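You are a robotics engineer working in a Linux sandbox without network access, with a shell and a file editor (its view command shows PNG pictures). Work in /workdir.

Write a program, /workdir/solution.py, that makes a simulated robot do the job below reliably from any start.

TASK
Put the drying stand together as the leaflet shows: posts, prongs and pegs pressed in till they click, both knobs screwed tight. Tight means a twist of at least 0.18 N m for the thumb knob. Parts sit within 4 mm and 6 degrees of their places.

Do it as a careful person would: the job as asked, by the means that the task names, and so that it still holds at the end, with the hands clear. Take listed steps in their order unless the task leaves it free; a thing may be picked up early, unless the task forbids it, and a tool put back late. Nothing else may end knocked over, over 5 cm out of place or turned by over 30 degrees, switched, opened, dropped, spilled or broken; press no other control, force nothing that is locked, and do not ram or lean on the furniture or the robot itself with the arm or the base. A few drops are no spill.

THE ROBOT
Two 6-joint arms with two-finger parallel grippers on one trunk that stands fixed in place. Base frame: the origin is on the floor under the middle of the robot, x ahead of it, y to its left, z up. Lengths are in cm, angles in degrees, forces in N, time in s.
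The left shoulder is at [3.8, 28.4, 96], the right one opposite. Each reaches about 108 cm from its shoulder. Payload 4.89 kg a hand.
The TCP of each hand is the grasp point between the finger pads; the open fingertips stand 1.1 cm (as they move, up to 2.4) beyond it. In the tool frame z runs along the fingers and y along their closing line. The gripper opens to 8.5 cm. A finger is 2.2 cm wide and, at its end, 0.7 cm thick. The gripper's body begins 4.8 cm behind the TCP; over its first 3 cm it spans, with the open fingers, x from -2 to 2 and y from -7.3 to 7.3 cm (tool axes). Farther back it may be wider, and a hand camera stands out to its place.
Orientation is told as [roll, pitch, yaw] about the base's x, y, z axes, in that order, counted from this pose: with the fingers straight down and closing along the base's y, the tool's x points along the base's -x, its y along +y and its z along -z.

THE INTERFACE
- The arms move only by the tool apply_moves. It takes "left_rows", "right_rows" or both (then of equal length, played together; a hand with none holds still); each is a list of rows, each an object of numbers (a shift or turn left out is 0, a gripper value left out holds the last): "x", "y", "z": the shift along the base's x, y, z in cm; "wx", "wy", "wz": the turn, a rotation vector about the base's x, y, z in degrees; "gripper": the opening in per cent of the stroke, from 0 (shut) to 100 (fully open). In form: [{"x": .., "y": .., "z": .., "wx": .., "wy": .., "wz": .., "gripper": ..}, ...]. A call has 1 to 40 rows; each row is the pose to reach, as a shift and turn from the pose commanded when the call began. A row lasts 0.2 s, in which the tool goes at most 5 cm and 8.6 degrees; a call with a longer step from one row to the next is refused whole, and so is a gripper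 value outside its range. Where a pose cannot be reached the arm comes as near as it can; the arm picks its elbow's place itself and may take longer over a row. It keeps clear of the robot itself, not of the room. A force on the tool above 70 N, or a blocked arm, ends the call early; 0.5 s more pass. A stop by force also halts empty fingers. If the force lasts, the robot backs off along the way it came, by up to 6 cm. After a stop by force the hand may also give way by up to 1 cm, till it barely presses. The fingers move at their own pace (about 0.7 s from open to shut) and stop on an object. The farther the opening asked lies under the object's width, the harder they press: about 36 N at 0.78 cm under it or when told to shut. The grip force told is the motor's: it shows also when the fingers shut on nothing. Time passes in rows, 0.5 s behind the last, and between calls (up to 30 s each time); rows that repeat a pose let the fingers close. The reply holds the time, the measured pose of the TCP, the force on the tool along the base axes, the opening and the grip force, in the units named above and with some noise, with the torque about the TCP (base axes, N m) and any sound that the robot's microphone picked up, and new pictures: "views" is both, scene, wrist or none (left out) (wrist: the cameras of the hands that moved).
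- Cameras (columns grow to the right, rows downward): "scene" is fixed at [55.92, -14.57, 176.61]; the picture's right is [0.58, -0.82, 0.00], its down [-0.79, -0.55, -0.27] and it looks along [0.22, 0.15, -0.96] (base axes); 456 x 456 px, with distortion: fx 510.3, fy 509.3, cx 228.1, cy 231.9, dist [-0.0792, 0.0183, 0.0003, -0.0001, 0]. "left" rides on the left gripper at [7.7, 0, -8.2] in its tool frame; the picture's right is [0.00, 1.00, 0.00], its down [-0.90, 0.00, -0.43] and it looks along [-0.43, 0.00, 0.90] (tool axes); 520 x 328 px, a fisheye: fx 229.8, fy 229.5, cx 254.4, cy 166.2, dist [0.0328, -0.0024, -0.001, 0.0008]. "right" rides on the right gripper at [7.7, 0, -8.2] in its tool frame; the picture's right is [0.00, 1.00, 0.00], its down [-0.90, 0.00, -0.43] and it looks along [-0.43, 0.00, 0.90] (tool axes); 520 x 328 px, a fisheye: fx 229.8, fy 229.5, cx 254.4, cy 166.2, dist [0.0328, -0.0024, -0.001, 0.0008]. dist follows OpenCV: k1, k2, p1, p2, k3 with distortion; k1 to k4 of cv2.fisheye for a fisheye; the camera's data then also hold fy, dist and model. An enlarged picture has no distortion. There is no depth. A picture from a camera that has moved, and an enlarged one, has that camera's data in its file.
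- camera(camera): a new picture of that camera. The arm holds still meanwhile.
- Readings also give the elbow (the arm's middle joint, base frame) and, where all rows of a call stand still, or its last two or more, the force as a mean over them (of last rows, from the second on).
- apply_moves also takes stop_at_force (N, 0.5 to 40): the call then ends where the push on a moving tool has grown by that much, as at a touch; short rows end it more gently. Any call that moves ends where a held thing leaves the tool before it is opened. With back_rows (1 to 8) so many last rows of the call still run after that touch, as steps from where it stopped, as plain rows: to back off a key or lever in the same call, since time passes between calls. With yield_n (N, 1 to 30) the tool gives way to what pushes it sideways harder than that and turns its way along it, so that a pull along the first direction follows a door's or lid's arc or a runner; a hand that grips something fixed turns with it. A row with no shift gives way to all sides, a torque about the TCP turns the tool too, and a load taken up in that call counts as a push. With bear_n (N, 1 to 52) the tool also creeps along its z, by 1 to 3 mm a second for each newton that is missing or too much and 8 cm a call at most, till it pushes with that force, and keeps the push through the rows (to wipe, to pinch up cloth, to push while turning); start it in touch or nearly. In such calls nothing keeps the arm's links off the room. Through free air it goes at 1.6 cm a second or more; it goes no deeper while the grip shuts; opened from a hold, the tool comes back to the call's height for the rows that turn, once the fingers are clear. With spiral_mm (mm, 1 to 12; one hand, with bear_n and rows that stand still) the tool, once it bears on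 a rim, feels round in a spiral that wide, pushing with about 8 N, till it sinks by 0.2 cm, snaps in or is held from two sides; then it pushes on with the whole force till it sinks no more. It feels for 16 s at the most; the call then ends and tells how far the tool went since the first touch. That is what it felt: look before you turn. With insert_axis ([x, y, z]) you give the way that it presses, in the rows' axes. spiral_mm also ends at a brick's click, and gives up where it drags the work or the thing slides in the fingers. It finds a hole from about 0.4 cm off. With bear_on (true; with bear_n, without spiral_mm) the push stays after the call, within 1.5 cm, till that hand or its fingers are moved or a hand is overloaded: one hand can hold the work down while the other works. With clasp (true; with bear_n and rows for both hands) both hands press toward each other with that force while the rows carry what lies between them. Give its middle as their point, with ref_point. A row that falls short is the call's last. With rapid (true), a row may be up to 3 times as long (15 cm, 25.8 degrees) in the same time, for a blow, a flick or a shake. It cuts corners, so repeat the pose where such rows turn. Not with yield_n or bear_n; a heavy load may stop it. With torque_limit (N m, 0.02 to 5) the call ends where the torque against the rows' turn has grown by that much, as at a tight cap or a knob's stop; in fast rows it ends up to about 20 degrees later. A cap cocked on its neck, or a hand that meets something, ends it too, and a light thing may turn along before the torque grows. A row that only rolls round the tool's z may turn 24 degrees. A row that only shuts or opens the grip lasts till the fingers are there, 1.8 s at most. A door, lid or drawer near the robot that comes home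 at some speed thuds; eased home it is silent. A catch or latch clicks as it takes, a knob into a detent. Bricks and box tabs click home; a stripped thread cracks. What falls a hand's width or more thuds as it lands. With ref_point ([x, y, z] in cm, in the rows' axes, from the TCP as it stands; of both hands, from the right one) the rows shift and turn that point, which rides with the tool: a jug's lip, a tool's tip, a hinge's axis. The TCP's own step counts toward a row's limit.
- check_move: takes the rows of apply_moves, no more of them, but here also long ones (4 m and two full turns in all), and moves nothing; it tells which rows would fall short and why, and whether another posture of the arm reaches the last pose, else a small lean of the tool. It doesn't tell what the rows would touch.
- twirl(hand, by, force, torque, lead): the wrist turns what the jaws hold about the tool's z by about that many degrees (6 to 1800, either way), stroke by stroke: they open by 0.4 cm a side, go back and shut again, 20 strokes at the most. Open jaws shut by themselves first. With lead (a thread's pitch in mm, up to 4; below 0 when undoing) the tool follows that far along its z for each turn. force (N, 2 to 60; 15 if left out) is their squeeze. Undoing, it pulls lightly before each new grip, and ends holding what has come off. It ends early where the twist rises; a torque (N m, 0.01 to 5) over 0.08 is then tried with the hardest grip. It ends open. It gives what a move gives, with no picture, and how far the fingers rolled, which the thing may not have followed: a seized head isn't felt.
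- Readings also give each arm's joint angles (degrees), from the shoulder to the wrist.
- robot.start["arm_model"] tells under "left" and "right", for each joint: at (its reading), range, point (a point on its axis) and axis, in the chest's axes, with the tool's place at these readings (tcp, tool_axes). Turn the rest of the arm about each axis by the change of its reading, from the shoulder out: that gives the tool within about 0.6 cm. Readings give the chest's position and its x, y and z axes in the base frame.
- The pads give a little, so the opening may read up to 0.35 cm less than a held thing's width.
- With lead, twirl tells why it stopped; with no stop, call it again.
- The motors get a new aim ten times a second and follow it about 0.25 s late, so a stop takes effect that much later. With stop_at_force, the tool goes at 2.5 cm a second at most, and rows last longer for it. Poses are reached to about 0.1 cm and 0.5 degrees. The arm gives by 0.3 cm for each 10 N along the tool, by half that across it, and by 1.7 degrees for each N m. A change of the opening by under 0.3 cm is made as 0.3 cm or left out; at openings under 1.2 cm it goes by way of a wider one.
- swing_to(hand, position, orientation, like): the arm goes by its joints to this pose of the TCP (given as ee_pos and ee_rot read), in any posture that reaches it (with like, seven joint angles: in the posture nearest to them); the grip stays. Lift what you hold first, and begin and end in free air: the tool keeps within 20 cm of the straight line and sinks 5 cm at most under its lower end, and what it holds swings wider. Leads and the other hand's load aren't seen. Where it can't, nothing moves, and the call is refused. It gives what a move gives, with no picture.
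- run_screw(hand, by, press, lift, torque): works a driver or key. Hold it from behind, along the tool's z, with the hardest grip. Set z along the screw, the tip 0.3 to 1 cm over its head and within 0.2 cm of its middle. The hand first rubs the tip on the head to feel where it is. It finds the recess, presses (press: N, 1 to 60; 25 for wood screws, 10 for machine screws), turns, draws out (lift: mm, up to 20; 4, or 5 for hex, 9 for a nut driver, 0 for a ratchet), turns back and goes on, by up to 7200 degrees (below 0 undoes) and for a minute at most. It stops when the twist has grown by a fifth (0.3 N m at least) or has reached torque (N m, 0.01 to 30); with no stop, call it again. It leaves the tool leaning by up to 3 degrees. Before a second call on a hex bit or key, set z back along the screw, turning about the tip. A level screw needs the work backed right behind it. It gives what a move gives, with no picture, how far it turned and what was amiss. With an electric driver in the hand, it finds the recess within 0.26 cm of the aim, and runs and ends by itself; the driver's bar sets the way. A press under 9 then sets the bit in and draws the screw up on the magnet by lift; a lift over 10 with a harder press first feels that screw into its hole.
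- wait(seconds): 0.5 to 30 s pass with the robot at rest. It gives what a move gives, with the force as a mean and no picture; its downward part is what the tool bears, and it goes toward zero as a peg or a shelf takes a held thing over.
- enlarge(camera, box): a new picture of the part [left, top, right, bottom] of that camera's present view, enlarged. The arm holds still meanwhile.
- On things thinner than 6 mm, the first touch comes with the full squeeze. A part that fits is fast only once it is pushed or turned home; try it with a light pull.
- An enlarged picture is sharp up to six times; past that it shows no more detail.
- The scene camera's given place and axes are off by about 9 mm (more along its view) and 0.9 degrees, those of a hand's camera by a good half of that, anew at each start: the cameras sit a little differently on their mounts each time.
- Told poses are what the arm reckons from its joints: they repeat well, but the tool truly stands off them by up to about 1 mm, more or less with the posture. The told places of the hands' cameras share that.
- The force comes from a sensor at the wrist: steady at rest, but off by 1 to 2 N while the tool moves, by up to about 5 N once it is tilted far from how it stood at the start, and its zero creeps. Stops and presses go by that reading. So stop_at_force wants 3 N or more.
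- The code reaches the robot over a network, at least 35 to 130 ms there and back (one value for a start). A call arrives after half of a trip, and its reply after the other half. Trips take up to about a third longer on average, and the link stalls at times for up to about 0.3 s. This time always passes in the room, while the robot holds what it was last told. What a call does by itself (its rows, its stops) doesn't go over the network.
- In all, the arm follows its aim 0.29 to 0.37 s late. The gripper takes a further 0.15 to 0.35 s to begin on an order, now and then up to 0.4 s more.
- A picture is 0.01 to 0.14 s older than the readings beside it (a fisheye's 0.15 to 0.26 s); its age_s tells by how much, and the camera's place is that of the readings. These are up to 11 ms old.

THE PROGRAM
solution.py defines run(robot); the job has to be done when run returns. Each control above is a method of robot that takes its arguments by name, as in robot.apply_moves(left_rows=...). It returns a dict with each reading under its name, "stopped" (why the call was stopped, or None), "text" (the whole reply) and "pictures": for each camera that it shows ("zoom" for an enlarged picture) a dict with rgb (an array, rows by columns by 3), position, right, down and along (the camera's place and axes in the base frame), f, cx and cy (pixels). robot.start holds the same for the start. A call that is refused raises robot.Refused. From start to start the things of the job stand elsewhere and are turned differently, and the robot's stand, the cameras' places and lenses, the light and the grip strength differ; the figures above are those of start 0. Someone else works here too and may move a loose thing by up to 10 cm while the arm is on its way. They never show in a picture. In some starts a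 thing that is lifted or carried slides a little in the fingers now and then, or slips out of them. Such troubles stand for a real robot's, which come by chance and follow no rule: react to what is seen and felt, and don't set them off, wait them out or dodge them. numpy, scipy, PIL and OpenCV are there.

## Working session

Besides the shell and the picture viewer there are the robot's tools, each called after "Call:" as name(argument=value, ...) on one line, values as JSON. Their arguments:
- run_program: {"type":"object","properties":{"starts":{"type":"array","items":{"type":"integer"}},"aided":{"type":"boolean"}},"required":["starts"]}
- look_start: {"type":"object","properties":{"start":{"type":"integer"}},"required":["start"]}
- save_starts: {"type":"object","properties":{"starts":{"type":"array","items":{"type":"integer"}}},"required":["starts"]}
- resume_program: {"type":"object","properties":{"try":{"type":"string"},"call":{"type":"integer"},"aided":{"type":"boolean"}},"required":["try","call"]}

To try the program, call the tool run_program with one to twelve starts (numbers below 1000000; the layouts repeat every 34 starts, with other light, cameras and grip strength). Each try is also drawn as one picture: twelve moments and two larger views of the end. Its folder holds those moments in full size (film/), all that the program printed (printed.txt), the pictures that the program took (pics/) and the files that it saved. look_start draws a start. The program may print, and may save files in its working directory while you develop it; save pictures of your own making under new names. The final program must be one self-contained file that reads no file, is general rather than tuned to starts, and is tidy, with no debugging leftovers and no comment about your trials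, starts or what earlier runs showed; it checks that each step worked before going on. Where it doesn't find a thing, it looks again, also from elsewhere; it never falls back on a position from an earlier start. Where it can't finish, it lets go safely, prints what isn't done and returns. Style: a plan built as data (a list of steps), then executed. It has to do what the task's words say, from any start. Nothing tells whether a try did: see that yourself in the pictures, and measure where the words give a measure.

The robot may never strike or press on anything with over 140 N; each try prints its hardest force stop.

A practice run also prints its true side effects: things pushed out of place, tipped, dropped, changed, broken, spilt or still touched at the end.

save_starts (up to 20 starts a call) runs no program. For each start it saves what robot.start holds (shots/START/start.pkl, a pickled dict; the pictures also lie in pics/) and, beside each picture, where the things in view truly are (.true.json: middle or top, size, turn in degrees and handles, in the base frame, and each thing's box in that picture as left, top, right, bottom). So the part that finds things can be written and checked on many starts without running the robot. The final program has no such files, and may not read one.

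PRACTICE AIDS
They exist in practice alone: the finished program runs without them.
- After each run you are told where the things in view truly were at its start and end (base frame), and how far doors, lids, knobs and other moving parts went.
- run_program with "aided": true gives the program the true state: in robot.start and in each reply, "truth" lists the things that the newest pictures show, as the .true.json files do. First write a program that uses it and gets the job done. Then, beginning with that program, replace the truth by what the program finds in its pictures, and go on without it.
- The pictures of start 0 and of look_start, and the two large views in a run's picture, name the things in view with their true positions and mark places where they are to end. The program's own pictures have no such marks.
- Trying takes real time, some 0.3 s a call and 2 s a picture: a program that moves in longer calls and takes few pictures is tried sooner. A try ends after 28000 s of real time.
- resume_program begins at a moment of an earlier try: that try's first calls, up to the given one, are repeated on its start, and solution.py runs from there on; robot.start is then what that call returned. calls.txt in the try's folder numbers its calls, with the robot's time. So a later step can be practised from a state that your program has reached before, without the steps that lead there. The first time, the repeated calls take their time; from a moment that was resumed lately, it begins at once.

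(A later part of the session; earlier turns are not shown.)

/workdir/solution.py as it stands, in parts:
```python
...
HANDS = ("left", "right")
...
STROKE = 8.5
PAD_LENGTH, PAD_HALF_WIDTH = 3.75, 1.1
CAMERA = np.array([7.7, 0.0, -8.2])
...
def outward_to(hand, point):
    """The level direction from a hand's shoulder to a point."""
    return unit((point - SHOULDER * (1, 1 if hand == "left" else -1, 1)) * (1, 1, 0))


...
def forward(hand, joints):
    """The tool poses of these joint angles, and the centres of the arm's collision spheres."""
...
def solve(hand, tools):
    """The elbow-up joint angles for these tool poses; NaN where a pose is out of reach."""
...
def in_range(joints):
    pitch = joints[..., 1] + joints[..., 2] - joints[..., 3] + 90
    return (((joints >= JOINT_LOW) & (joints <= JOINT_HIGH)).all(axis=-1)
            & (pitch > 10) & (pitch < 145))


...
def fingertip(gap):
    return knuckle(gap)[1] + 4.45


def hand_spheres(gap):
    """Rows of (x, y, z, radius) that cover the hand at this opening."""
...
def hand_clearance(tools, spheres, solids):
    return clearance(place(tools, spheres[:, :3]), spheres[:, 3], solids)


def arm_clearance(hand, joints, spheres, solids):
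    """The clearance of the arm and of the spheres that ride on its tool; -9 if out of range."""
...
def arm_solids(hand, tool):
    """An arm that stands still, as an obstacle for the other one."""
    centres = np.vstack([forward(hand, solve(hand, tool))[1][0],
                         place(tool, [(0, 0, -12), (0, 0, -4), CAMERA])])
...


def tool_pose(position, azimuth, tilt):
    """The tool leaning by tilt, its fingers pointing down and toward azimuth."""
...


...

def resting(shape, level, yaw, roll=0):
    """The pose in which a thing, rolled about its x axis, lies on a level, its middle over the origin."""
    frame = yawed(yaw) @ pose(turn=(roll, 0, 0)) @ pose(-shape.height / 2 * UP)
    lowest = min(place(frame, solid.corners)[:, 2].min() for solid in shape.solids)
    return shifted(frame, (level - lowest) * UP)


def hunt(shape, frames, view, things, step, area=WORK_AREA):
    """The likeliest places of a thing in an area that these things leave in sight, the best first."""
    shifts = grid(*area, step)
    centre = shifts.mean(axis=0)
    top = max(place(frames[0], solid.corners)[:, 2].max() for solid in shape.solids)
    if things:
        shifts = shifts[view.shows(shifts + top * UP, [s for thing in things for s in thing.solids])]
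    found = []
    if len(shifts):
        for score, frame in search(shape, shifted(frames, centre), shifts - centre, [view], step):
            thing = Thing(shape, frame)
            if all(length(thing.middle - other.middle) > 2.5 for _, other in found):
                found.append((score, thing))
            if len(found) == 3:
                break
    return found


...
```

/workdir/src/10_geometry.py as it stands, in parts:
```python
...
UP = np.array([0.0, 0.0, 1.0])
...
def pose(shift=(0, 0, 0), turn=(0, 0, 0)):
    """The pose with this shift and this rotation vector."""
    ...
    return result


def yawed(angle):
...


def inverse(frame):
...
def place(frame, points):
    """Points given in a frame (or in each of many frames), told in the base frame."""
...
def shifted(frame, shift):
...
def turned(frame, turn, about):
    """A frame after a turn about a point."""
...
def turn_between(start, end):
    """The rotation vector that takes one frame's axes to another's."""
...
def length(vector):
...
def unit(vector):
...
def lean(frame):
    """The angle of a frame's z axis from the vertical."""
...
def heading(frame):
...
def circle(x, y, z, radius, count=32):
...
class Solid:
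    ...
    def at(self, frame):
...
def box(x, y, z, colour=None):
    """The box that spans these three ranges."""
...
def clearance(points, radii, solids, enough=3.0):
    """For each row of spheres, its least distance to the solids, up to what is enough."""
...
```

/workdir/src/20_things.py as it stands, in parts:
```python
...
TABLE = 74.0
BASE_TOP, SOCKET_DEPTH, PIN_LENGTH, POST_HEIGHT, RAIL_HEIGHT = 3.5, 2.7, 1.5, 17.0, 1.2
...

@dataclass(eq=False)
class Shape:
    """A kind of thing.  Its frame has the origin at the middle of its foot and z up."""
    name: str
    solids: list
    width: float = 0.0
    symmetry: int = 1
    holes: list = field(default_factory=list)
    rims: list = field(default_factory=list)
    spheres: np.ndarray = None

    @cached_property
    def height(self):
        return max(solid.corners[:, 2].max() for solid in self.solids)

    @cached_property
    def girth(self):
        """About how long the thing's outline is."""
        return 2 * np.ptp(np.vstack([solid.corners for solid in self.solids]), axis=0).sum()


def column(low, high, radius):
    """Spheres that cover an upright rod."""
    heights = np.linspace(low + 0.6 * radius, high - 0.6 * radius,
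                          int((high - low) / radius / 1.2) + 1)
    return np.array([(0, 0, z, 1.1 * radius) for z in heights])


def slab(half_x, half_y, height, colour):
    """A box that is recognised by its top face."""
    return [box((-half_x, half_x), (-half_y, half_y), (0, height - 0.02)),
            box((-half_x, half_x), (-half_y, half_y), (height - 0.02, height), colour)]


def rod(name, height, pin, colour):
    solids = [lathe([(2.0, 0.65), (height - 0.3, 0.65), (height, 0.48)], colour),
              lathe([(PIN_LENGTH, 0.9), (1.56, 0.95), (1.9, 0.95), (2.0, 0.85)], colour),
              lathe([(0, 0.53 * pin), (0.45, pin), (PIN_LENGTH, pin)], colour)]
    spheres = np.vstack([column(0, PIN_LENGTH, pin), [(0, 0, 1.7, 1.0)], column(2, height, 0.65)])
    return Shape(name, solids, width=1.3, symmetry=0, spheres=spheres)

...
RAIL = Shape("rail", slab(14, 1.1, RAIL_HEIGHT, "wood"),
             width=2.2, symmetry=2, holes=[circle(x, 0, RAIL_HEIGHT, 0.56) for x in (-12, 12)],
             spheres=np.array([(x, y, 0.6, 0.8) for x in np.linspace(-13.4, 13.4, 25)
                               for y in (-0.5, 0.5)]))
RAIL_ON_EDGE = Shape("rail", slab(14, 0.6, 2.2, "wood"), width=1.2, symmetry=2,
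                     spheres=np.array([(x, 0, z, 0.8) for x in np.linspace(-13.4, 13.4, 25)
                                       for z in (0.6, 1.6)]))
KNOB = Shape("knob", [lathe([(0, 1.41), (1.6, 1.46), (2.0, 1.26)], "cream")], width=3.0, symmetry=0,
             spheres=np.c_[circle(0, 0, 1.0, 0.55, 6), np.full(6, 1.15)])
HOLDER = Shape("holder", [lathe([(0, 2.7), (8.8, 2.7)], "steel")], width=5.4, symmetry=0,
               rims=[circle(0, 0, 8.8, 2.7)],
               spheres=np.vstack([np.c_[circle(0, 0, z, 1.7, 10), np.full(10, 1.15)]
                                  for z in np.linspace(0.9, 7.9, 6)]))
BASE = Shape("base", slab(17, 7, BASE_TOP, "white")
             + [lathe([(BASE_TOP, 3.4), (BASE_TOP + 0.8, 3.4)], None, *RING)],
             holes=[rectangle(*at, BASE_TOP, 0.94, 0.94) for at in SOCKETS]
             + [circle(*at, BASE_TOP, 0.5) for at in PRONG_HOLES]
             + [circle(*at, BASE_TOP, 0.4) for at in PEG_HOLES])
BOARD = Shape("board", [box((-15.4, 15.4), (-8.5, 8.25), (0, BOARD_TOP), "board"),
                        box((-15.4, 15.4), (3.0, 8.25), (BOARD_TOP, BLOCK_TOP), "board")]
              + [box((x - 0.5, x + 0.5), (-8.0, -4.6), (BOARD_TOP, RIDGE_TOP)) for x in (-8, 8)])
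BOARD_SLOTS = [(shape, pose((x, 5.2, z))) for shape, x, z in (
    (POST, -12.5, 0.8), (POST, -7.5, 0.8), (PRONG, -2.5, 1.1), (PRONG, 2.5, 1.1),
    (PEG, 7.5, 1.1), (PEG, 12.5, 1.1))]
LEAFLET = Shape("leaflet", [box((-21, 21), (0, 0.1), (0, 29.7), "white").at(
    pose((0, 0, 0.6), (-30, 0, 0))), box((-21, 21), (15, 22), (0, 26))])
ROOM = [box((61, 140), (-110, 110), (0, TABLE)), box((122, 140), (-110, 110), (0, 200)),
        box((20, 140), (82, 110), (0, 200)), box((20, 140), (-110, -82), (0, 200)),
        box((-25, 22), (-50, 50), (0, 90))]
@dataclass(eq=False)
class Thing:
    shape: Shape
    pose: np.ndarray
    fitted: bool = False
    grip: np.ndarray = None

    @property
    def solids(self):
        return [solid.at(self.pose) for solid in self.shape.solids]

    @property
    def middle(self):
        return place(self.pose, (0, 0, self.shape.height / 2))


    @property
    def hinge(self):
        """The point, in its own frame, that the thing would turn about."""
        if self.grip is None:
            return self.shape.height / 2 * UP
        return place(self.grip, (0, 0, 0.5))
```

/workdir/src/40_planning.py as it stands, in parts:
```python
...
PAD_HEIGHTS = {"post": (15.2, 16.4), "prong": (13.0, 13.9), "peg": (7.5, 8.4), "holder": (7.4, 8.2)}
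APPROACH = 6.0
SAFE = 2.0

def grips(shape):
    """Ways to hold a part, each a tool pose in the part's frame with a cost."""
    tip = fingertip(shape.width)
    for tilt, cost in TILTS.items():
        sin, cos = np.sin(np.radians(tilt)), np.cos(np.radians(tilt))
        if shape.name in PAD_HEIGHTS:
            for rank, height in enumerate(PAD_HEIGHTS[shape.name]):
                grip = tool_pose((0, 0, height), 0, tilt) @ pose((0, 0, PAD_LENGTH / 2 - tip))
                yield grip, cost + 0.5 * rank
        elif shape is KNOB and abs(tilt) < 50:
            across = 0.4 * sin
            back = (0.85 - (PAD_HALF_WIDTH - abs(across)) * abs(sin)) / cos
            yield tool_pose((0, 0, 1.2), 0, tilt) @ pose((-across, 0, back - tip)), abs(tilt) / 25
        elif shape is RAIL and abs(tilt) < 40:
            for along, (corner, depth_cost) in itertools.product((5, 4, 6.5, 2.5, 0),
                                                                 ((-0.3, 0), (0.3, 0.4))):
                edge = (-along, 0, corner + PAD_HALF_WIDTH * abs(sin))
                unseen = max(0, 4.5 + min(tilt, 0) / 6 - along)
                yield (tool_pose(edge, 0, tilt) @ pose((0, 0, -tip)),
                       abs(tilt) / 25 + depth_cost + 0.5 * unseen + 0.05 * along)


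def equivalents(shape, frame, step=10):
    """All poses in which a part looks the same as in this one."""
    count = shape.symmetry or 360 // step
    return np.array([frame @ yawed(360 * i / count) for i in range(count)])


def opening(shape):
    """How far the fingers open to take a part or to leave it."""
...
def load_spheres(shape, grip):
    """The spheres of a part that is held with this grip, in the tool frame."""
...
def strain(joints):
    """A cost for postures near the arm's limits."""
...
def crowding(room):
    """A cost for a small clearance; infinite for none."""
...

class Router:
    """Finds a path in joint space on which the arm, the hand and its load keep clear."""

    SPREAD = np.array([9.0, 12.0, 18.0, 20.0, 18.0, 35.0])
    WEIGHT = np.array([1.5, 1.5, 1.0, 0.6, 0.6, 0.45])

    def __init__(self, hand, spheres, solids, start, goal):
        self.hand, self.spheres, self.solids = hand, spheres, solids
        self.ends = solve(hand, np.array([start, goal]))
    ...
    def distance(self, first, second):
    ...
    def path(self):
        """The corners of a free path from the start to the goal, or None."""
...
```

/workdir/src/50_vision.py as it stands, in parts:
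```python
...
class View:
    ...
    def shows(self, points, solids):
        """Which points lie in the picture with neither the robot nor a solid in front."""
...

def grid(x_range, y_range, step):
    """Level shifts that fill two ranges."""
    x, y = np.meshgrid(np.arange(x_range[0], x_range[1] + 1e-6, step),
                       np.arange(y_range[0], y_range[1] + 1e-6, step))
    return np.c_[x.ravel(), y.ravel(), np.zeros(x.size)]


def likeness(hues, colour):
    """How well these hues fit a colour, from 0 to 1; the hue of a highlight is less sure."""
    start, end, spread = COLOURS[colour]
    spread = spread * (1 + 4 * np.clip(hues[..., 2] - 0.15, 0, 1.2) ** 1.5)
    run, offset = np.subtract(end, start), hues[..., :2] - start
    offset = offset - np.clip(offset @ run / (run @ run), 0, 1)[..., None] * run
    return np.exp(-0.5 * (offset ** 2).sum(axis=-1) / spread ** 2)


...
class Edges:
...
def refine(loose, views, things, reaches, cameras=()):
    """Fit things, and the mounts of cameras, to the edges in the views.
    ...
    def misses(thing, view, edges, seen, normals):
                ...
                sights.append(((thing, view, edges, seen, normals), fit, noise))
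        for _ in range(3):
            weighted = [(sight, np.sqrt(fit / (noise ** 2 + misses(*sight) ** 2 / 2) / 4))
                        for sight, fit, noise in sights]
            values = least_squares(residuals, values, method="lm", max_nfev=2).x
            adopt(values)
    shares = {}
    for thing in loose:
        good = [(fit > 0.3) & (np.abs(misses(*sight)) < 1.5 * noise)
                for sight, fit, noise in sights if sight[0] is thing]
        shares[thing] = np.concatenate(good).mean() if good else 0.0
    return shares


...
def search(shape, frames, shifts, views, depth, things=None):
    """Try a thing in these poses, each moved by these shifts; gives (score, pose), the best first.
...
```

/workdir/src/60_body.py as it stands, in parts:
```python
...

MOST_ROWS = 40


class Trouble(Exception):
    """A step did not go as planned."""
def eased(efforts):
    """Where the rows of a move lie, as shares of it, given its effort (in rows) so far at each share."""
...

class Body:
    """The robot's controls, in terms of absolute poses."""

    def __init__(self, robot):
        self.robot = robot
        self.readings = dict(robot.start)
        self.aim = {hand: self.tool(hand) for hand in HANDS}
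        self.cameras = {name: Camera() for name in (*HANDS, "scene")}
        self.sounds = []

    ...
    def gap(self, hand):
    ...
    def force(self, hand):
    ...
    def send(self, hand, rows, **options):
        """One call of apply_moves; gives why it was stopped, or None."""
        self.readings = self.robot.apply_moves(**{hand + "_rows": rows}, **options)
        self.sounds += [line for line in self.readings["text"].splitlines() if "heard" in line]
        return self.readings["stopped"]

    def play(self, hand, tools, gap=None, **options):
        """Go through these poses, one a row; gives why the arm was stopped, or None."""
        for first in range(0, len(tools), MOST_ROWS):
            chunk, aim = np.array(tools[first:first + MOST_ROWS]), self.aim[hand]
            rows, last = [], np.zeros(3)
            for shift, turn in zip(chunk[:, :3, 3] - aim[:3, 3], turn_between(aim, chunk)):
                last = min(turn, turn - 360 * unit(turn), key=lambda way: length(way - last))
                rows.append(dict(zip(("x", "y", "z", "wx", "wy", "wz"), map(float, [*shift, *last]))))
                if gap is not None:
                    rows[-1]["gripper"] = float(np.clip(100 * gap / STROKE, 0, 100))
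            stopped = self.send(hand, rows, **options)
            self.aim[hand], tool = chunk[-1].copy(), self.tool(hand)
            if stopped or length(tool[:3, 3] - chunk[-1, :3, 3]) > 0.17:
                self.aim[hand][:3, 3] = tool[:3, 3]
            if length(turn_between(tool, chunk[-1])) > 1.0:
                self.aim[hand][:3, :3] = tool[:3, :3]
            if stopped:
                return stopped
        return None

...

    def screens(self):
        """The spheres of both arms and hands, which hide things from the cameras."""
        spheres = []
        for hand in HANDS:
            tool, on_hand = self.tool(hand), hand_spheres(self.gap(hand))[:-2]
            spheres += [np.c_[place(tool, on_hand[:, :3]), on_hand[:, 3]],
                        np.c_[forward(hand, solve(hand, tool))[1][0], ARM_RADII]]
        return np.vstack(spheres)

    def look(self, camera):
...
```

```bash
cd /workdir; python - <<'E'
def sub(path, old, new, count=1):
    s=open(path).read(); assert old in s,(path,old); open(path,'w').write(s.replace(old,new) if count==0 else s.replace(old,new,count))
def between(path,a,b,new):
    s=open(path).read(); i=s.index(a); j=s.index(b,i) if b else len(s); open(path,'w').write(s[:i]+new+s[j:])
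# things
p='src/20_things.py'
sub(p,'rims=[circle(0, 0, 8.8, 2.7)]','rims=[circle(0, 0, 8.8, 2.58)]')
sub(p,'''LEAFLET = Shape''','''STOCKED_BOARD = Shape("board", BOARD.solids + [solid.at(slot) for shape, slot in BOARD_SLOTS
                                              for solid in shape.solids])
LEAFLET = Shape''')
sub(p,'''class Thing:
    shape: Shape
    pose: np.ndarray
    fitted: bool = False
    grip: np.ndarray = None
''','''class Thing:
    """A thing on the table; while it is held it has a grip, once it is fitted a seat on the base."""
    shape: Shape
    pose: np.ndarray
    grip: np.ndarray = None
    seat: np.ndarray = None
''')
# planning
p='src/40_planning.py'
sub(p,'''        elif shape is RAIL and abs(tilt) < 40:
            for along, (corner, depth_cost) in itertools.product((5, 4, 6.5, 2.5, 0),
                                                                 ((-0.3, 0), (0.3, 0.4))):
                edge = (-along, 0, corner + PAD_HALF_WIDTH * abs(sin))
''','''        elif shape.name == "rail" and abs(tilt) < 40:
            for along, (depth, depth_cost) in itertools.product((5, 4, 6.5, 2.5, 0),
                                                                ((1.5, 0), (0.9, 0.4))):
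                edge = (-along, 0, shape.height - depth + PAD_HALF_WIDTH * abs(sin))
''')
sub(p,'''def equivalents(''','''def shallow_grips(shape):
    """Ways to take a part that lies on its side, so that it can then be stood up."""
    depth, tip = min(shape.width / 2 - 0.24, 1.4), fingertip(shape.width)
    heights = [0.8 * shape.height, 0.62 * shape.height]
    for height, tilt in itertools.product(heights, (46, 55, 64, 72, -46, -55, -64, -72)):
        across = np.sign(tilt) * (depth - PAD_HALF_WIDTH * np.cos(np.radians(tilt)))
        yield tool_pose((across, 0, height), 0, tilt) @ pose((0, 0, -tip)), abs(abs(tilt) - 60) / 15 + (tilt < 0)


def equivalents(''')
between(p,'@dataclass\nclass Visit','class Router','''@dataclass
class Visit:
    """The tool's pose where it takes or leaves a part, and the shift that frees the open hand.

    For a knob, sweep is how far the hand can turn it from there in one stroke.
    """
    tool: np.ndarray
    away: np.ndarray
    cost: float
    sweep: float = 0.0


def room_to_work(hand, shape, joints, solids):
    """The arm's clearance with the fingers on a part, and with them opened from it."""
    spheres = np.vstack([hand_spheres(shape.width), hand_spheres(opening(shape))])
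    return arm_clearance(hand, joints, spheres, solids)


def best_visit(hand, shape, grip, frames, rise, solids):
    """The best of these poses of a part for a grip; the part has to go up and down by rise."""
    tools = frames @ grip
    low, high = solve(hand, tools), solve(hand, shifted(tools, rise * UP))
    keep = in_range(low) & in_range(high) & (np.abs(low - high).max(axis=1) < 60)
    if not keep.any():
        return None
    frames, tools, low, high = frames[keep], tools[keep], low[keep], high[keep]
    spread = hand_spheres(opening(shape))
    loaded = np.vstack([hand_spheres(shape.width), load_spheres(shape, grip)])
    room = np.minimum(room_to_work(hand, shape, low + (high - low) / rise, solids),
                      arm_clearance(hand, high, loaded, solids))
    cost = (crowding(room) + crowding(room_to_work(hand, shape, low, solids)) / 4
            + np.maximum(strain(low), strain(high)))
    best = None
    for i in np.argsort(cost)[:4]:
        if np.isinf(cost[i]) or (best and best.cost <= cost[i]):
            break
        own = [solid.at(frames[i]) for solid in shape.solids]
        for rank, way in enumerate((-tools[i, :3, 2], frames[i, :3, 2], UP)):
            line = np.array([shifted(tools[i], way * far) for far in np.linspace(0.9, APPROACH, 8)])
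            joints = solve(hand, line)
            others = arm_clearance(hand, joints, spread, solids)
            if np.abs(joints - low[i]).max() < 60 and hand_clearance(line, spread, own).min() > 0:
                total = (cost[i] - crowding(room[i]) + crowding(min(room[i], others.min()))
                         + crowding(others[-1] - 0.3) / 2 + 0.2 * rank)
                if total < (best.cost if best else np.inf):
                    best = Visit(tools[i], way * APPROACH, float(total))
    return best


def best_sweep(hand, grip, frame, rise, solids):
    """The visit from which a hand can turn a knob in this pose farthest clockwise."""
    frames = equivalents(KNOB, frame)[::-1]
    joints, landing = solve(hand, frames @ grip), solve(hand, shifted(frames @ grip, UP))
    free = in_range(landing) & (np.maximum(strain(joints), strain(landing)) < 2.2)
    free &= np.minimum(room_to_work(hand, KNOB, joints, solids) + 0.6,
                       room_to_work(hand, KNOB, landing, solids)) > 0.7
    onward = free & np.roll(free, -1) & (np.abs(joints - np.roll(joints, -1, axis=0)).max(axis=1) < 22)
    sweeps = np.array([10 * np.cumprod(np.roll(onward, -i)[:27]).sum() for i in range(len(frames))])
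    for i in np.argsort(-sweeps, kind="stable")[:8]:
        visit = sweeps[i] >= 60 and best_visit(hand, KNOB, grip, frames[i][None], rise, solids)
        if visit:
            return Visit(visit.tool, visit.away, visit.cost / 2 + 300 / sweeps[i], sweeps[i])
    return None


@dataclass
class Goal:
    """A pose for a part, to which it comes straight down by rise."""
    frame: np.ndarray
    rise: float
    is_screwed: bool = False

    def visit(self, hand, shape, grip, solids):
        if self.is_screwed:
            return best_sweep(hand, grip, self.frame, self.rise, solids)
        return best_visit(hand, shape, grip, equivalents(shape, self.frame), self.rise, solids)


@dataclass
class Transfer:
    """A way to take a part to a goal."""
    part: Thing
    goal: Goal
    hand: str
    grip: np.ndarray
    pick: Visit
    cost: float


def plan_transfer(part, goal, solids):
    """The easiest way for either hand to take a part to a goal, or None."""
    shape, best = part.shape, None
    choices = shallow_grips(shape) if lean(part.pose) > 55 else grips(shape)
    for (grip, cost), hand in itertools.product(sorted(choices, key=lambda choice: choice[1]), HANDS):
        if best and best.cost <= cost + 0.5:
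            break
        pick = Goal(part.pose, LIFT).visit(hand, shape, grip, solids)
        if not pick or (best and best.cost <= cost + pick.cost):
            continue
        leave = goal.visit(hand, shape, grip, solids)
        if leave and not (best and best.cost <= cost + pick.cost + leave.cost):
            best = Transfer(part, goal, hand, grip, pick, cost + pick.cost + leave.cost)
    return best


def free_spots(shape, yaw, solids):
    """Poses on the table with room all round in which a part may stand for a while, the nearest first."""
    spots = sorted(grid((69, 84), (-27, 33), 3), key=lambda spot: np.hypot(2 * (spot[0] - 72), spot[1]))
    for spot in spots:
        frame = pose(spot + TABLE * UP, (0, 0, yaw))
        points = place(frame, shape.spheres[:, :3])
        if points[:, 0].min() > 66 and clearance(points, shape.spheres[:, 3], solids, 4.0) > 3.5:
            yield frame


def plan_relay(part, goal, solids):
    """A way to lay a part flat on the table where it can be taken to its goal from, or None."""
    shape = RAIL if part.shape is RAIL_ON_EDGE else part.shape
    others = [solid for solid in solids if not any(solid is fixed for fixed in ROOM)]
    for spot in itertools.islice(free_spots(shape, 90, others), 12):
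        frames = [spot]
        if part.shape is RAIL_ON_EDGE:
            frames = [shifted(resting(part.shape, TABLE, 90, roll), spot[:3, 3] * (1, 1, 0))
                      for roll in (42, -42)]
        for frame in frames:
            transfer = plan_transfer(part, Goal(frame, LIFT), solids)
            if transfer and plan_transfer(Thing(shape, spot), goal, solids):
                return transfer
    return None


''')
sub(p,'APPROACH = 6.0\n','APPROACH, LIFT = 6.0, 2.8\n')
# move resting() to the things
s=open('src/75_finding.py').read(); i=s.index('def resting('); j=s.index('def hunt(')
open('src/20_things.py','a').write('\n\n'+s[i:j].rstrip()+'\n'); open('src/75_finding.py','w').write(s[:i]+s[j:])
s=open('src/50_vision.py').read(); i=s.index('def grid('); j=s.index('def likeness(')
open('src/50_vision.py','w').write(s[:i]+s[j:]); sub('src/10_geometry.py','@dataclass\nclass Solid',s[i:j]+'@dataclass\nclass Solid')
p='src/50_vision.py'
sub(p,'''        good = [(fit > 0.3) & (np.abs(misses(*sight)) < 1.5 * noise)
                for sight, fit, noise in sights if sight[0] is thing]
        shares[thing] = np.concatenate(good).mean() if good else 0.0''','''        good = [(fit > 0.3) * np.exp(-0.5 * (misses(*sight) / noise / 1.8) ** 2)
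                for sight, fit, noise in sights if sight[0] is thing]
        shares[thing] = np.concatenate(good + [np.zeros(4)]).mean()''')
# body
p='src/60_body.py'
sub(p,'''        self.sounds += [line for line in self.readings["text"].splitlines() if "heard" in line]''','''        self.heard += str(self.readings.get("heard", ""))''')
sub(p,'self.sounds = []','self.heard = ""')
between(p,'    def play(','    def screens','''    def play(self, hand, tools, pressing=False, **options):
        """Go through these poses, one a row; gives why the arm was stopped, or None."""
        for first in range(0, len(tools), MOST_ROWS):
            chunk, aim = np.array(tools[first:first + MOST_ROWS]), self.aim[hand]
            rows, last = [], np.zeros(3)
            for shift, turn in zip(chunk[:, :3, 3] - aim[:3, 3], turn_between(aim, chunk)):
                last = min(turn, turn - 360 * unit(turn), key=lambda way: length(way - last))
                rows.append(dict(zip(("x", "y", "z", "wx", "wy", "wz"), map(float, [*shift, *last]))))
            stopped = self.send(hand, rows, **options)
            tool = self.tool(hand)
            aim = nearest_on([aim, *chunk], tool) if stopped else chunk[-1]
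            astray = length(tool[:3, 3] - aim[:3, 3]) > 0.3 or length(turn_between(tool, aim)) > 1.5
            self.aim[hand] = tool if astray and not pressing else aim
            if stopped:
                return stopped
        return None

    def line(self, hand, goal, step=2.5, **options):
        """Go straight to a pose, by at most step a row."""
        start = self.aim[hand]
        shift, turn = goal[:3, 3] - start[:3, 3], turn_between(start, goal)
        shares = eased([0, max(length(shift) / step, length(turn) / 6, 0.01)])
        tools = [shifted(turned(start, share * turn, start[:3, 3]), share * shift) for share in shares]
        return self.play(hand, tools + tools[-1:], **options)

    def shift(self, hand, shift, step=2.5, **options):
        return self.line(hand, shifted(self.aim[hand], shift), step, **options)

    def nudge(self, hand, turn, about):
        """Make a small turn by way of a larger one, which the arm follows more exactly."""
        goal = turned(self.aim[hand], turn, about)
        self.line(hand, shifted(turned(goal, 1.6 * unit(turn), about), 0.3 * UP))
        return self.play(hand, [goal] * 3)

    def give(self, hand, force):
        """How far the aim has to lie beyond the tool for it to push down with this force."""
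        along = self.tool(hand)[:3, 2]
        return -GIVE * force * (UP + along[2] * along)

    def push(self, hand, force):
        """Push down from where the tool is with about this force; with 0, stop pushing."""
        goal = self.aim[hand].copy()
        goal[:3, 3] = self.tool(hand)[:3, 3] + self.give(hand, force)
        return self.play(hand, [goal] * 4, pressing=True)

    def follow(self, hand, corners):
        """Go along a path in joint space, slowing down at its corners."""
        tools = []
        for start, end in zip(corners, corners[1:]):
            fine = forward(hand, np.linspace(start, end, 60))[0]
            efforts = np.maximum(length(np.diff(fine[:, :3, 3], axis=0)) / 4.2,
                                 length(turn_between(fine[:-1], fine[1:])) / 7.5) + 1e-6
            shares = eased(np.r_[0, np.cumsum(efforts)])
            tools += list(forward(hand, start + shares[:, None] * (end - start))[0])
        return self.play(hand, tools + tools[-1:])

    def grip(self, hand, gap):
        """Set the fingers' opening and wait for them."""
        row = {"gripper": float(np.clip(100 * gap / STROKE, 0, 100))}
        return self.send(hand, [row, row])

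''')
sub(p,'MOST_ROWS = 40\n','MOST_ROWS = 40\nGIVE = 0.015\n')
sub(p,'class Body:','''def nearest_on(path, tool):
    """The pose on a path that is nearest to the tool's."""
    fine = np.linspace(path[:-1], path[1:], 20).reshape(-1, 4, 4)
    best = fine[length(((fine - tool) * (15, 15, 15, 1)).reshape(-1, 16)).argmin()]
    return pose(best[:3, 3], Rotation.from_matrix(best[:3, :3]).as_rotvec(degrees=True))


class Body:''')
E
cat > src/70_cell.py <<'E'


# ---------------------------------------------------------------------------- getting about

PARKED = {"left": tool_pose((42, 47, 108), 0, 0), "right": tool_pose((42, -47, 108), 0, 0)}
UNSEEN = {BOARD: box((61, 140), (-110, 110), (0, 95)), LEAFLET: box((100, 140), (-110, 110), (0, 102))}


class Cell:
    """The robot among the things that it knows of."""

    def __init__(self, robot):
        self.body = Body(robot)
        self.things = []
        self.held = {}
        self.scene = None

    def all(self, shape):
        return [thing for thing in self.things if thing.shape.name == shape.name]

    @property
    def base(self):
        return self.all(BASE)[0]

    def follow_base(self):
        """Keep the fitted parts with the base after it has been measured anew."""
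        for thing in self.things:
            if thing.seat is not None:
                thing.pose = self.base.pose @ thing.seat

    def solids(self, *without):
        """The obstacles: the room, the known things, and the space where tall ones may yet be."""
        without = [*without, *self.held.values()]
        return (ROOM + [solid for shape, solid in UNSEEN.items() if not self.all(shape)]
                + [solid for thing in self.things if thing not in without for solid in thing.solids])

    def is_parked(self, hand):
        return length(self.body.tool(hand)[:3, 3] - PARKED[hand][:3, 3]) < 2

    def carried(self, hand):
        """The part in a hand, with its pose brought up to date."""
        part = self.held[hand]
        part.pose = self.body.tool(hand) @ inverse(part.grip)
        return part

    def travel(self, hand, goal):
        """Take a hand, with what it holds, to a pose by a free path, the other arm out of the way."""
        body, other = self.body, HANDS[hand == "left"]
        if goal is not PARKED[hand] and not self.is_parked(other):
            self.travel(other, PARKED[other])
        spheres = hand_spheres(body.gap(hand))
        if hand in self.held:
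            spheres = np.vstack([spheres, load_spheres(self.held[hand].shape, self.held[hand].grip)])
        solids = self.solids() + arm_solids(other, body.tool(other))
        corners = Router(hand, spheres, solids, body.aim[hand], goal).path()
        if not corners:
            raise Trouble("no free path")
        stopped = body.follow(hand, corners)
        if hand in self.held:
            self.carried(hand)
        if stopped:
            raise Trouble(stopped)

    def park(self):
        for hand in HANDS:
            if not self.is_parked(hand):
                self.travel(hand, PARKED[hand])

    def viewpoint(self, hand, point, distance, aside, tilt):
        """A free pose from which the hand's camera sees a point, turned aside from the arm's line."""
        line = outward_to(hand, point)
        tool = tool_pose(point, np.degrees(np.arctan2(line[1], line[0])) + aside, tilt)
        tool = tool @ pose(-CAMERA - distance * unit(np.array([-0.2, 0, 1])))
        shifts = sorted(itertools.product(range(0, 40, 2), range(0, 20, 2)), key=lambda s: np.hypot(*s))
        tools = np.array([shifted(tool, up * UP - back * line) for back, up in shifts])
        joints = solve(hand, tools)
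        room = arm_clearance(hand, joints, hand_spheres(self.body.gap(hand)), self.solids())
        free = np.flatnonzero((room > SAFE + 0.2) & (joints[:, 2] > 22))
        return tools[free[0]] if len(free) else None

    def views_of(self, point, distance, angles, hand=None):
        """Pictures of a point from an empty hand's camera, one for each (aside, tilt) in reach."""
        empty = [other for other in HANDS if other not in self.held]
        hand = hand or min(empty, key=lambda other: length(point - PARKED[other][:3, 3])
                           + 25 * self.is_parked(other))
        views = []
        for aside, tilt in angles:
            tool = self.viewpoint(hand, point, distance, aside, tilt)
            if tool is not None:
                self.travel(hand, tool)
                views.append(self.body.look(hand))
        return views
E
cat > src/75_finding.py <<'E'


# ---------------------------------------------------------------------------- finding

WORK_AREA = ((63, 104), (-48, 56))
LEAFLET_AREA = ((90, 116), (-30, 50))
SEARCH_STEPS = {"base": 0.8, "board": 0.8, "leaflet": 0.8, "rail": 0.6, "post": 0.6,
                "prong": 0.5, "peg": 0.5, "knob": 0.35, "holder": 0.3}
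AROUND = [(50, 22), (0, -15), (-50, 22)]
FIXED = (0.005,) * 6
FINE = (0.6, 0.35, 0.2, 0.15)


def sliding(thing, shift, turn):
    """How far a thing that rests on something may be off: along the level, and about the vertical."""
    axes = np.abs(thing.pose[:3, :3].T)
    return (*(axes @ (shift, shift, 0.02)), *(axes @ (0.03, 0.03, turn)))


def lies(shape):
    """The ways in which a thing may lie, as (shape, roll, level), the usual one first."""
    if not shape.width:
        return [(shape, 0, 0.0)]
    if shape.name == "rail":
        return [(RAIL, 0, 1.1), (RAIL_ON_EDGE, 0, 0.3), (RAIL, 0, BASE_TOP)]
    ways = [(shape, roll, level) for roll in (0, 90) for level in (0.5, BASE_TOP)]
    return ways if shape in (KNOB, HOLDER) else ways[2:] + ways[:2]


def hunt(shape, roll, level, view, things):
    """Where in a view, among known things, a thing that lies this way may be; the likeliest first."""
    step, solids = SEARCH_STEPS[shape.name], [solid for thing in things for solid in thing.solids]
    turn = 360 if roll else 360 / shape.symmetry if shape.symmetry else 1
    yaws = np.arange(0, turn, min(30, 500 * step / shape.girth))
    frames = np.array([resting(shape, TABLE + level, yaw, roll) for yaw in yaws])
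    shifts = grid(*LEAFLET_AREA if shape is LEAFLET else WORK_AREA, step)
    top = max(solid.at(frames[0]).corners[:, 2].max() for solid in shape.solids)
    shifts = shifts[view.shows(shifts + top * UP, solids)]
    if not len(shifts):
        return []
    centre, spotted = shifts.mean(axis=0), []
    for _, frame in search(shape, shifted(frames, centre), shifts - centre, [view], step)[:600]:
        thing = Thing(shape, frame)
        if (all(length(thing.middle - other.middle) > 2.5 for other in spotted)
                and (not shape.width or clearance(place(frame, shape.spheres[:, :3]), 0, solids) > -0.5)):
            spotted.append(thing)
        if len(spotted) == 5:
            break
    reaches = np.array([2, 1, 0.5, 0.4]) * step
    shares = {thing: refine({thing: np.maximum(sliding(thing, 1, 3), 0.5)}, [view], things, reaches)[thing]
              for thing in spotted}
    return sorted((thing for thing in spotted if shares[thing] > 0.4), key=lambda thing: -shares[thing])


def levels_under(part, things, margin):
    """The heights of the surfaces under a part, for each of its spheres."""
    points = place(part.pose, part.shape.spheres[:, :3])
    levels = np.full(len(points), TABLE)
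    for solid in (solid for thing in things if thing.shape in (BOARD, BASE) for solid in thing.solids):
        points[:, 2] = solid.frame[2, 3]
        over = solid.distance(points) < margin
        if not solid.is_round:
            levels[over] = np.maximum(levels[over], solid.corners[:, 2].max())
    return levels


def measure(part, views, things):
    """The best fit of a loose part near where it was spotted, as (share of its edges that fit, part).

    It is tried lying flat on what is under it and, unless that is even ground, lying askew.
    """
    def fitted(shape, roll, yaw, loose):
        level = levels_under(part, things, 0.1).max()
        way = Thing(shape, shifted(resting(shape, level, yaw, roll), part.middle * (1, 1, 0)))
        frames = [turned(way.pose, turn * UP, way.middle) for turn in (-2, 0, 2)]
        way.pose = search(shape, frames, grid((-2, 2), (-2, 2), 0.4), views, 0.4, things)[0][1]
        loose = loose or np.maximum(sliding(way, 1, 10), (0, 0, 0, 2 * bool(roll), 0, 0))
        return refine({way: loose}, views, things, (1.2, *FINE))[way], way

    yaw, roll = heading(part.pose), 90 * (lean(part.pose) > 45)
    ways = [(RAIL, 0, yaw), (RAIL_ON_EDGE, 0, yaw)] if part.shape.name == "rail" else [(part.shape, 0, yaw)]
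    if roll:
        ways = [(part.shape, roll, yaw), (part.shape, roll, yaw + 180)]
    share, flat = max((fitted(*way, None) for way in ways), key=lambda fit: fit[0])
    near = [solid for thing in things if thing.shape.width for solid in thing.solids]
    if (np.ptp(np.r_[levels_under(flat, things, 1.0), levels_under(flat, things, -1.0)]) < 0.1
            and clearance(place(flat.pose, flat.shape.spheres[:, :3]), flat.shape.spheres[:, 3], near) > 0.3):
        return share, flat
    askew = [fitted(ways[0][0], roll + more, heading(flat.pose), (1, 1, 1, 15, 15, 10))
             for more in (0, 25, -25)]
    better, tilted = max(askew, key=lambda fit: fit[0])
    return (better, tilted) if better > share + 0.07 else (share, flat)


def confirm_part(cell, part):
    """Look at a loose part from three sides; gives it as measured, or None if it is not there."""
    views = cell.views_of(part.middle, 20 + part.shape.girth / 12, AROUND)
    share, part = measure(part, views, cell.things) if len(views) > 1 else (0, None)
    return [part] if share > 0.4 else None


def confirm_base(cell, base):
    """Measure the base with the hands' cameras, and with it how they sit on their mounts."""
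    hands = [hand for hand in HANDS if hand not in cell.held]
    cameras = [cell.body.cameras[hand] for hand in hands]
    views = [view for hand in hands for view in
             cell.views_of(base.middle, 29, [(-65, 0), (0, 28), (0, -15), (65, 0)], hand)]
    frames = [base.pose @ yawed(turn + flip) for turn in (-2, 0, 2) for flip in (0, 180)]
    frames = [pose((*frame[:2, 3], TABLE), (0, 0, heading(frame))) for frame in frames]
    base.pose = search(BASE, frames, grid((-4, 4), (-4, 4), 0.6), views, 0.8)[0][1]
    mounts = [camera.mount for camera in cameras]
    refine({base: (1, 1, 0.03, 0.05, 0.05, 2)}, views, cell.things, (1.5, 1.0, 0.6, 0.3), cameras)
    if refine({base: (0.2, 0.2, 0.01, 0.01, 0.01, 1)}, views, cell.things, (0.2, 0.12), cameras)[base] > 0.55:
        return [base]
    for camera, mount in zip(cameras, mounts):
        camera.mount = mount
    return None


def confirm_board(cell, board):
    """Measure the board with the rods that stand in it, and how the scene camera sits."""
    views, fits = cell.views_of(board.middle, 32, [(40, 20), (-40, 20)]), []
    for flip in (0, 180):
        stocked = Thing(STOCKED_BOARD, pose((*board.pose[:2, 3], TABLE), (0, 0, heading(board.pose) + flip)))
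        frames = [stocked.pose @ yawed(turn) for turn in (-2, 0, 2)]
        stocked.pose = search(STOCKED_BOARD, frames, grid((-4, 4), (-4, 4), 0.5), views, 0.5)[0][1]
        fits.append((refine({stocked: sliding(stocked, 1, 2)}, views, cell.things, FINE)[stocked], stocked))
    share, stocked = max(fits, key=lambda fit: fit[0])
    if share < 0.45:
        return None
    refine({cell.base: FIXED, stocked: FIXED}, [cell.scene], [*cell.things, stocked],
           (3.0, 2.0, 1.2, 0.7, 0.4, 0.2), [cell.body.cameras["scene"]])
    return [Thing(BOARD, stocked.pose)] + [Thing(shape, stocked.pose @ slot) for shape, slot in BOARD_SLOTS]


CONFIRMERS = {BASE: confirm_base, BOARD: confirm_board, LEAFLET: lambda cell, leaflet: [leaflet]}


def overviews(cell):
    """Pictures that show much of the table: the scene camera's, then a hand's from high up."""
    if cell.scene:
        yield cell.scene
    cell.park()
    cell.scene = cell.body.look("scene")
    yield cell.scene
    for y, aside in ((-28, 0), (-12, 40), (4, -40), (20, 0), (38, 0)):
        yield from cell.views_of(np.array([84, y, TABLE]), 36, [(aside, 0)])


def find(cell, shape):
    """Find one more thing of this shape, and add it to the known ones."""
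    confirm, refuted = CONFIRMERS.get(shape, confirm_part), []
    for view in overviews(cell):
        for kind, roll, level in lies(shape):
            for thing in hunt(kind, roll, level, view, cell.things)[:2]:
                way = np.r_[thing.middle, roll]
                if sum(length(way - other) < 2 for other in refuted) > 1:
                    continue
                found = confirm(cell, thing)
                if found:
                    cell.things += found
                    return found[0]
                refuted.append(way)
    raise Trouble(f"the {shape.name} is nowhere to be seen")
E
cat > tools/build.sh <<'E'
#!/bin/bash
# build.sh [dev]
cd /workdir; cat src/[0-9]*.py > solution.py; [ "$1" = dev ] && cat src/dev_rec.py >> solution.py; python -c "import ast;ast.parse(open('/workdir/solution.py').read())"; python -m pyflakes solution.py 2>/dev/null | head; wc -l solution.py
E
chmod +x tools/build.sh
```

```text
(no output)
```

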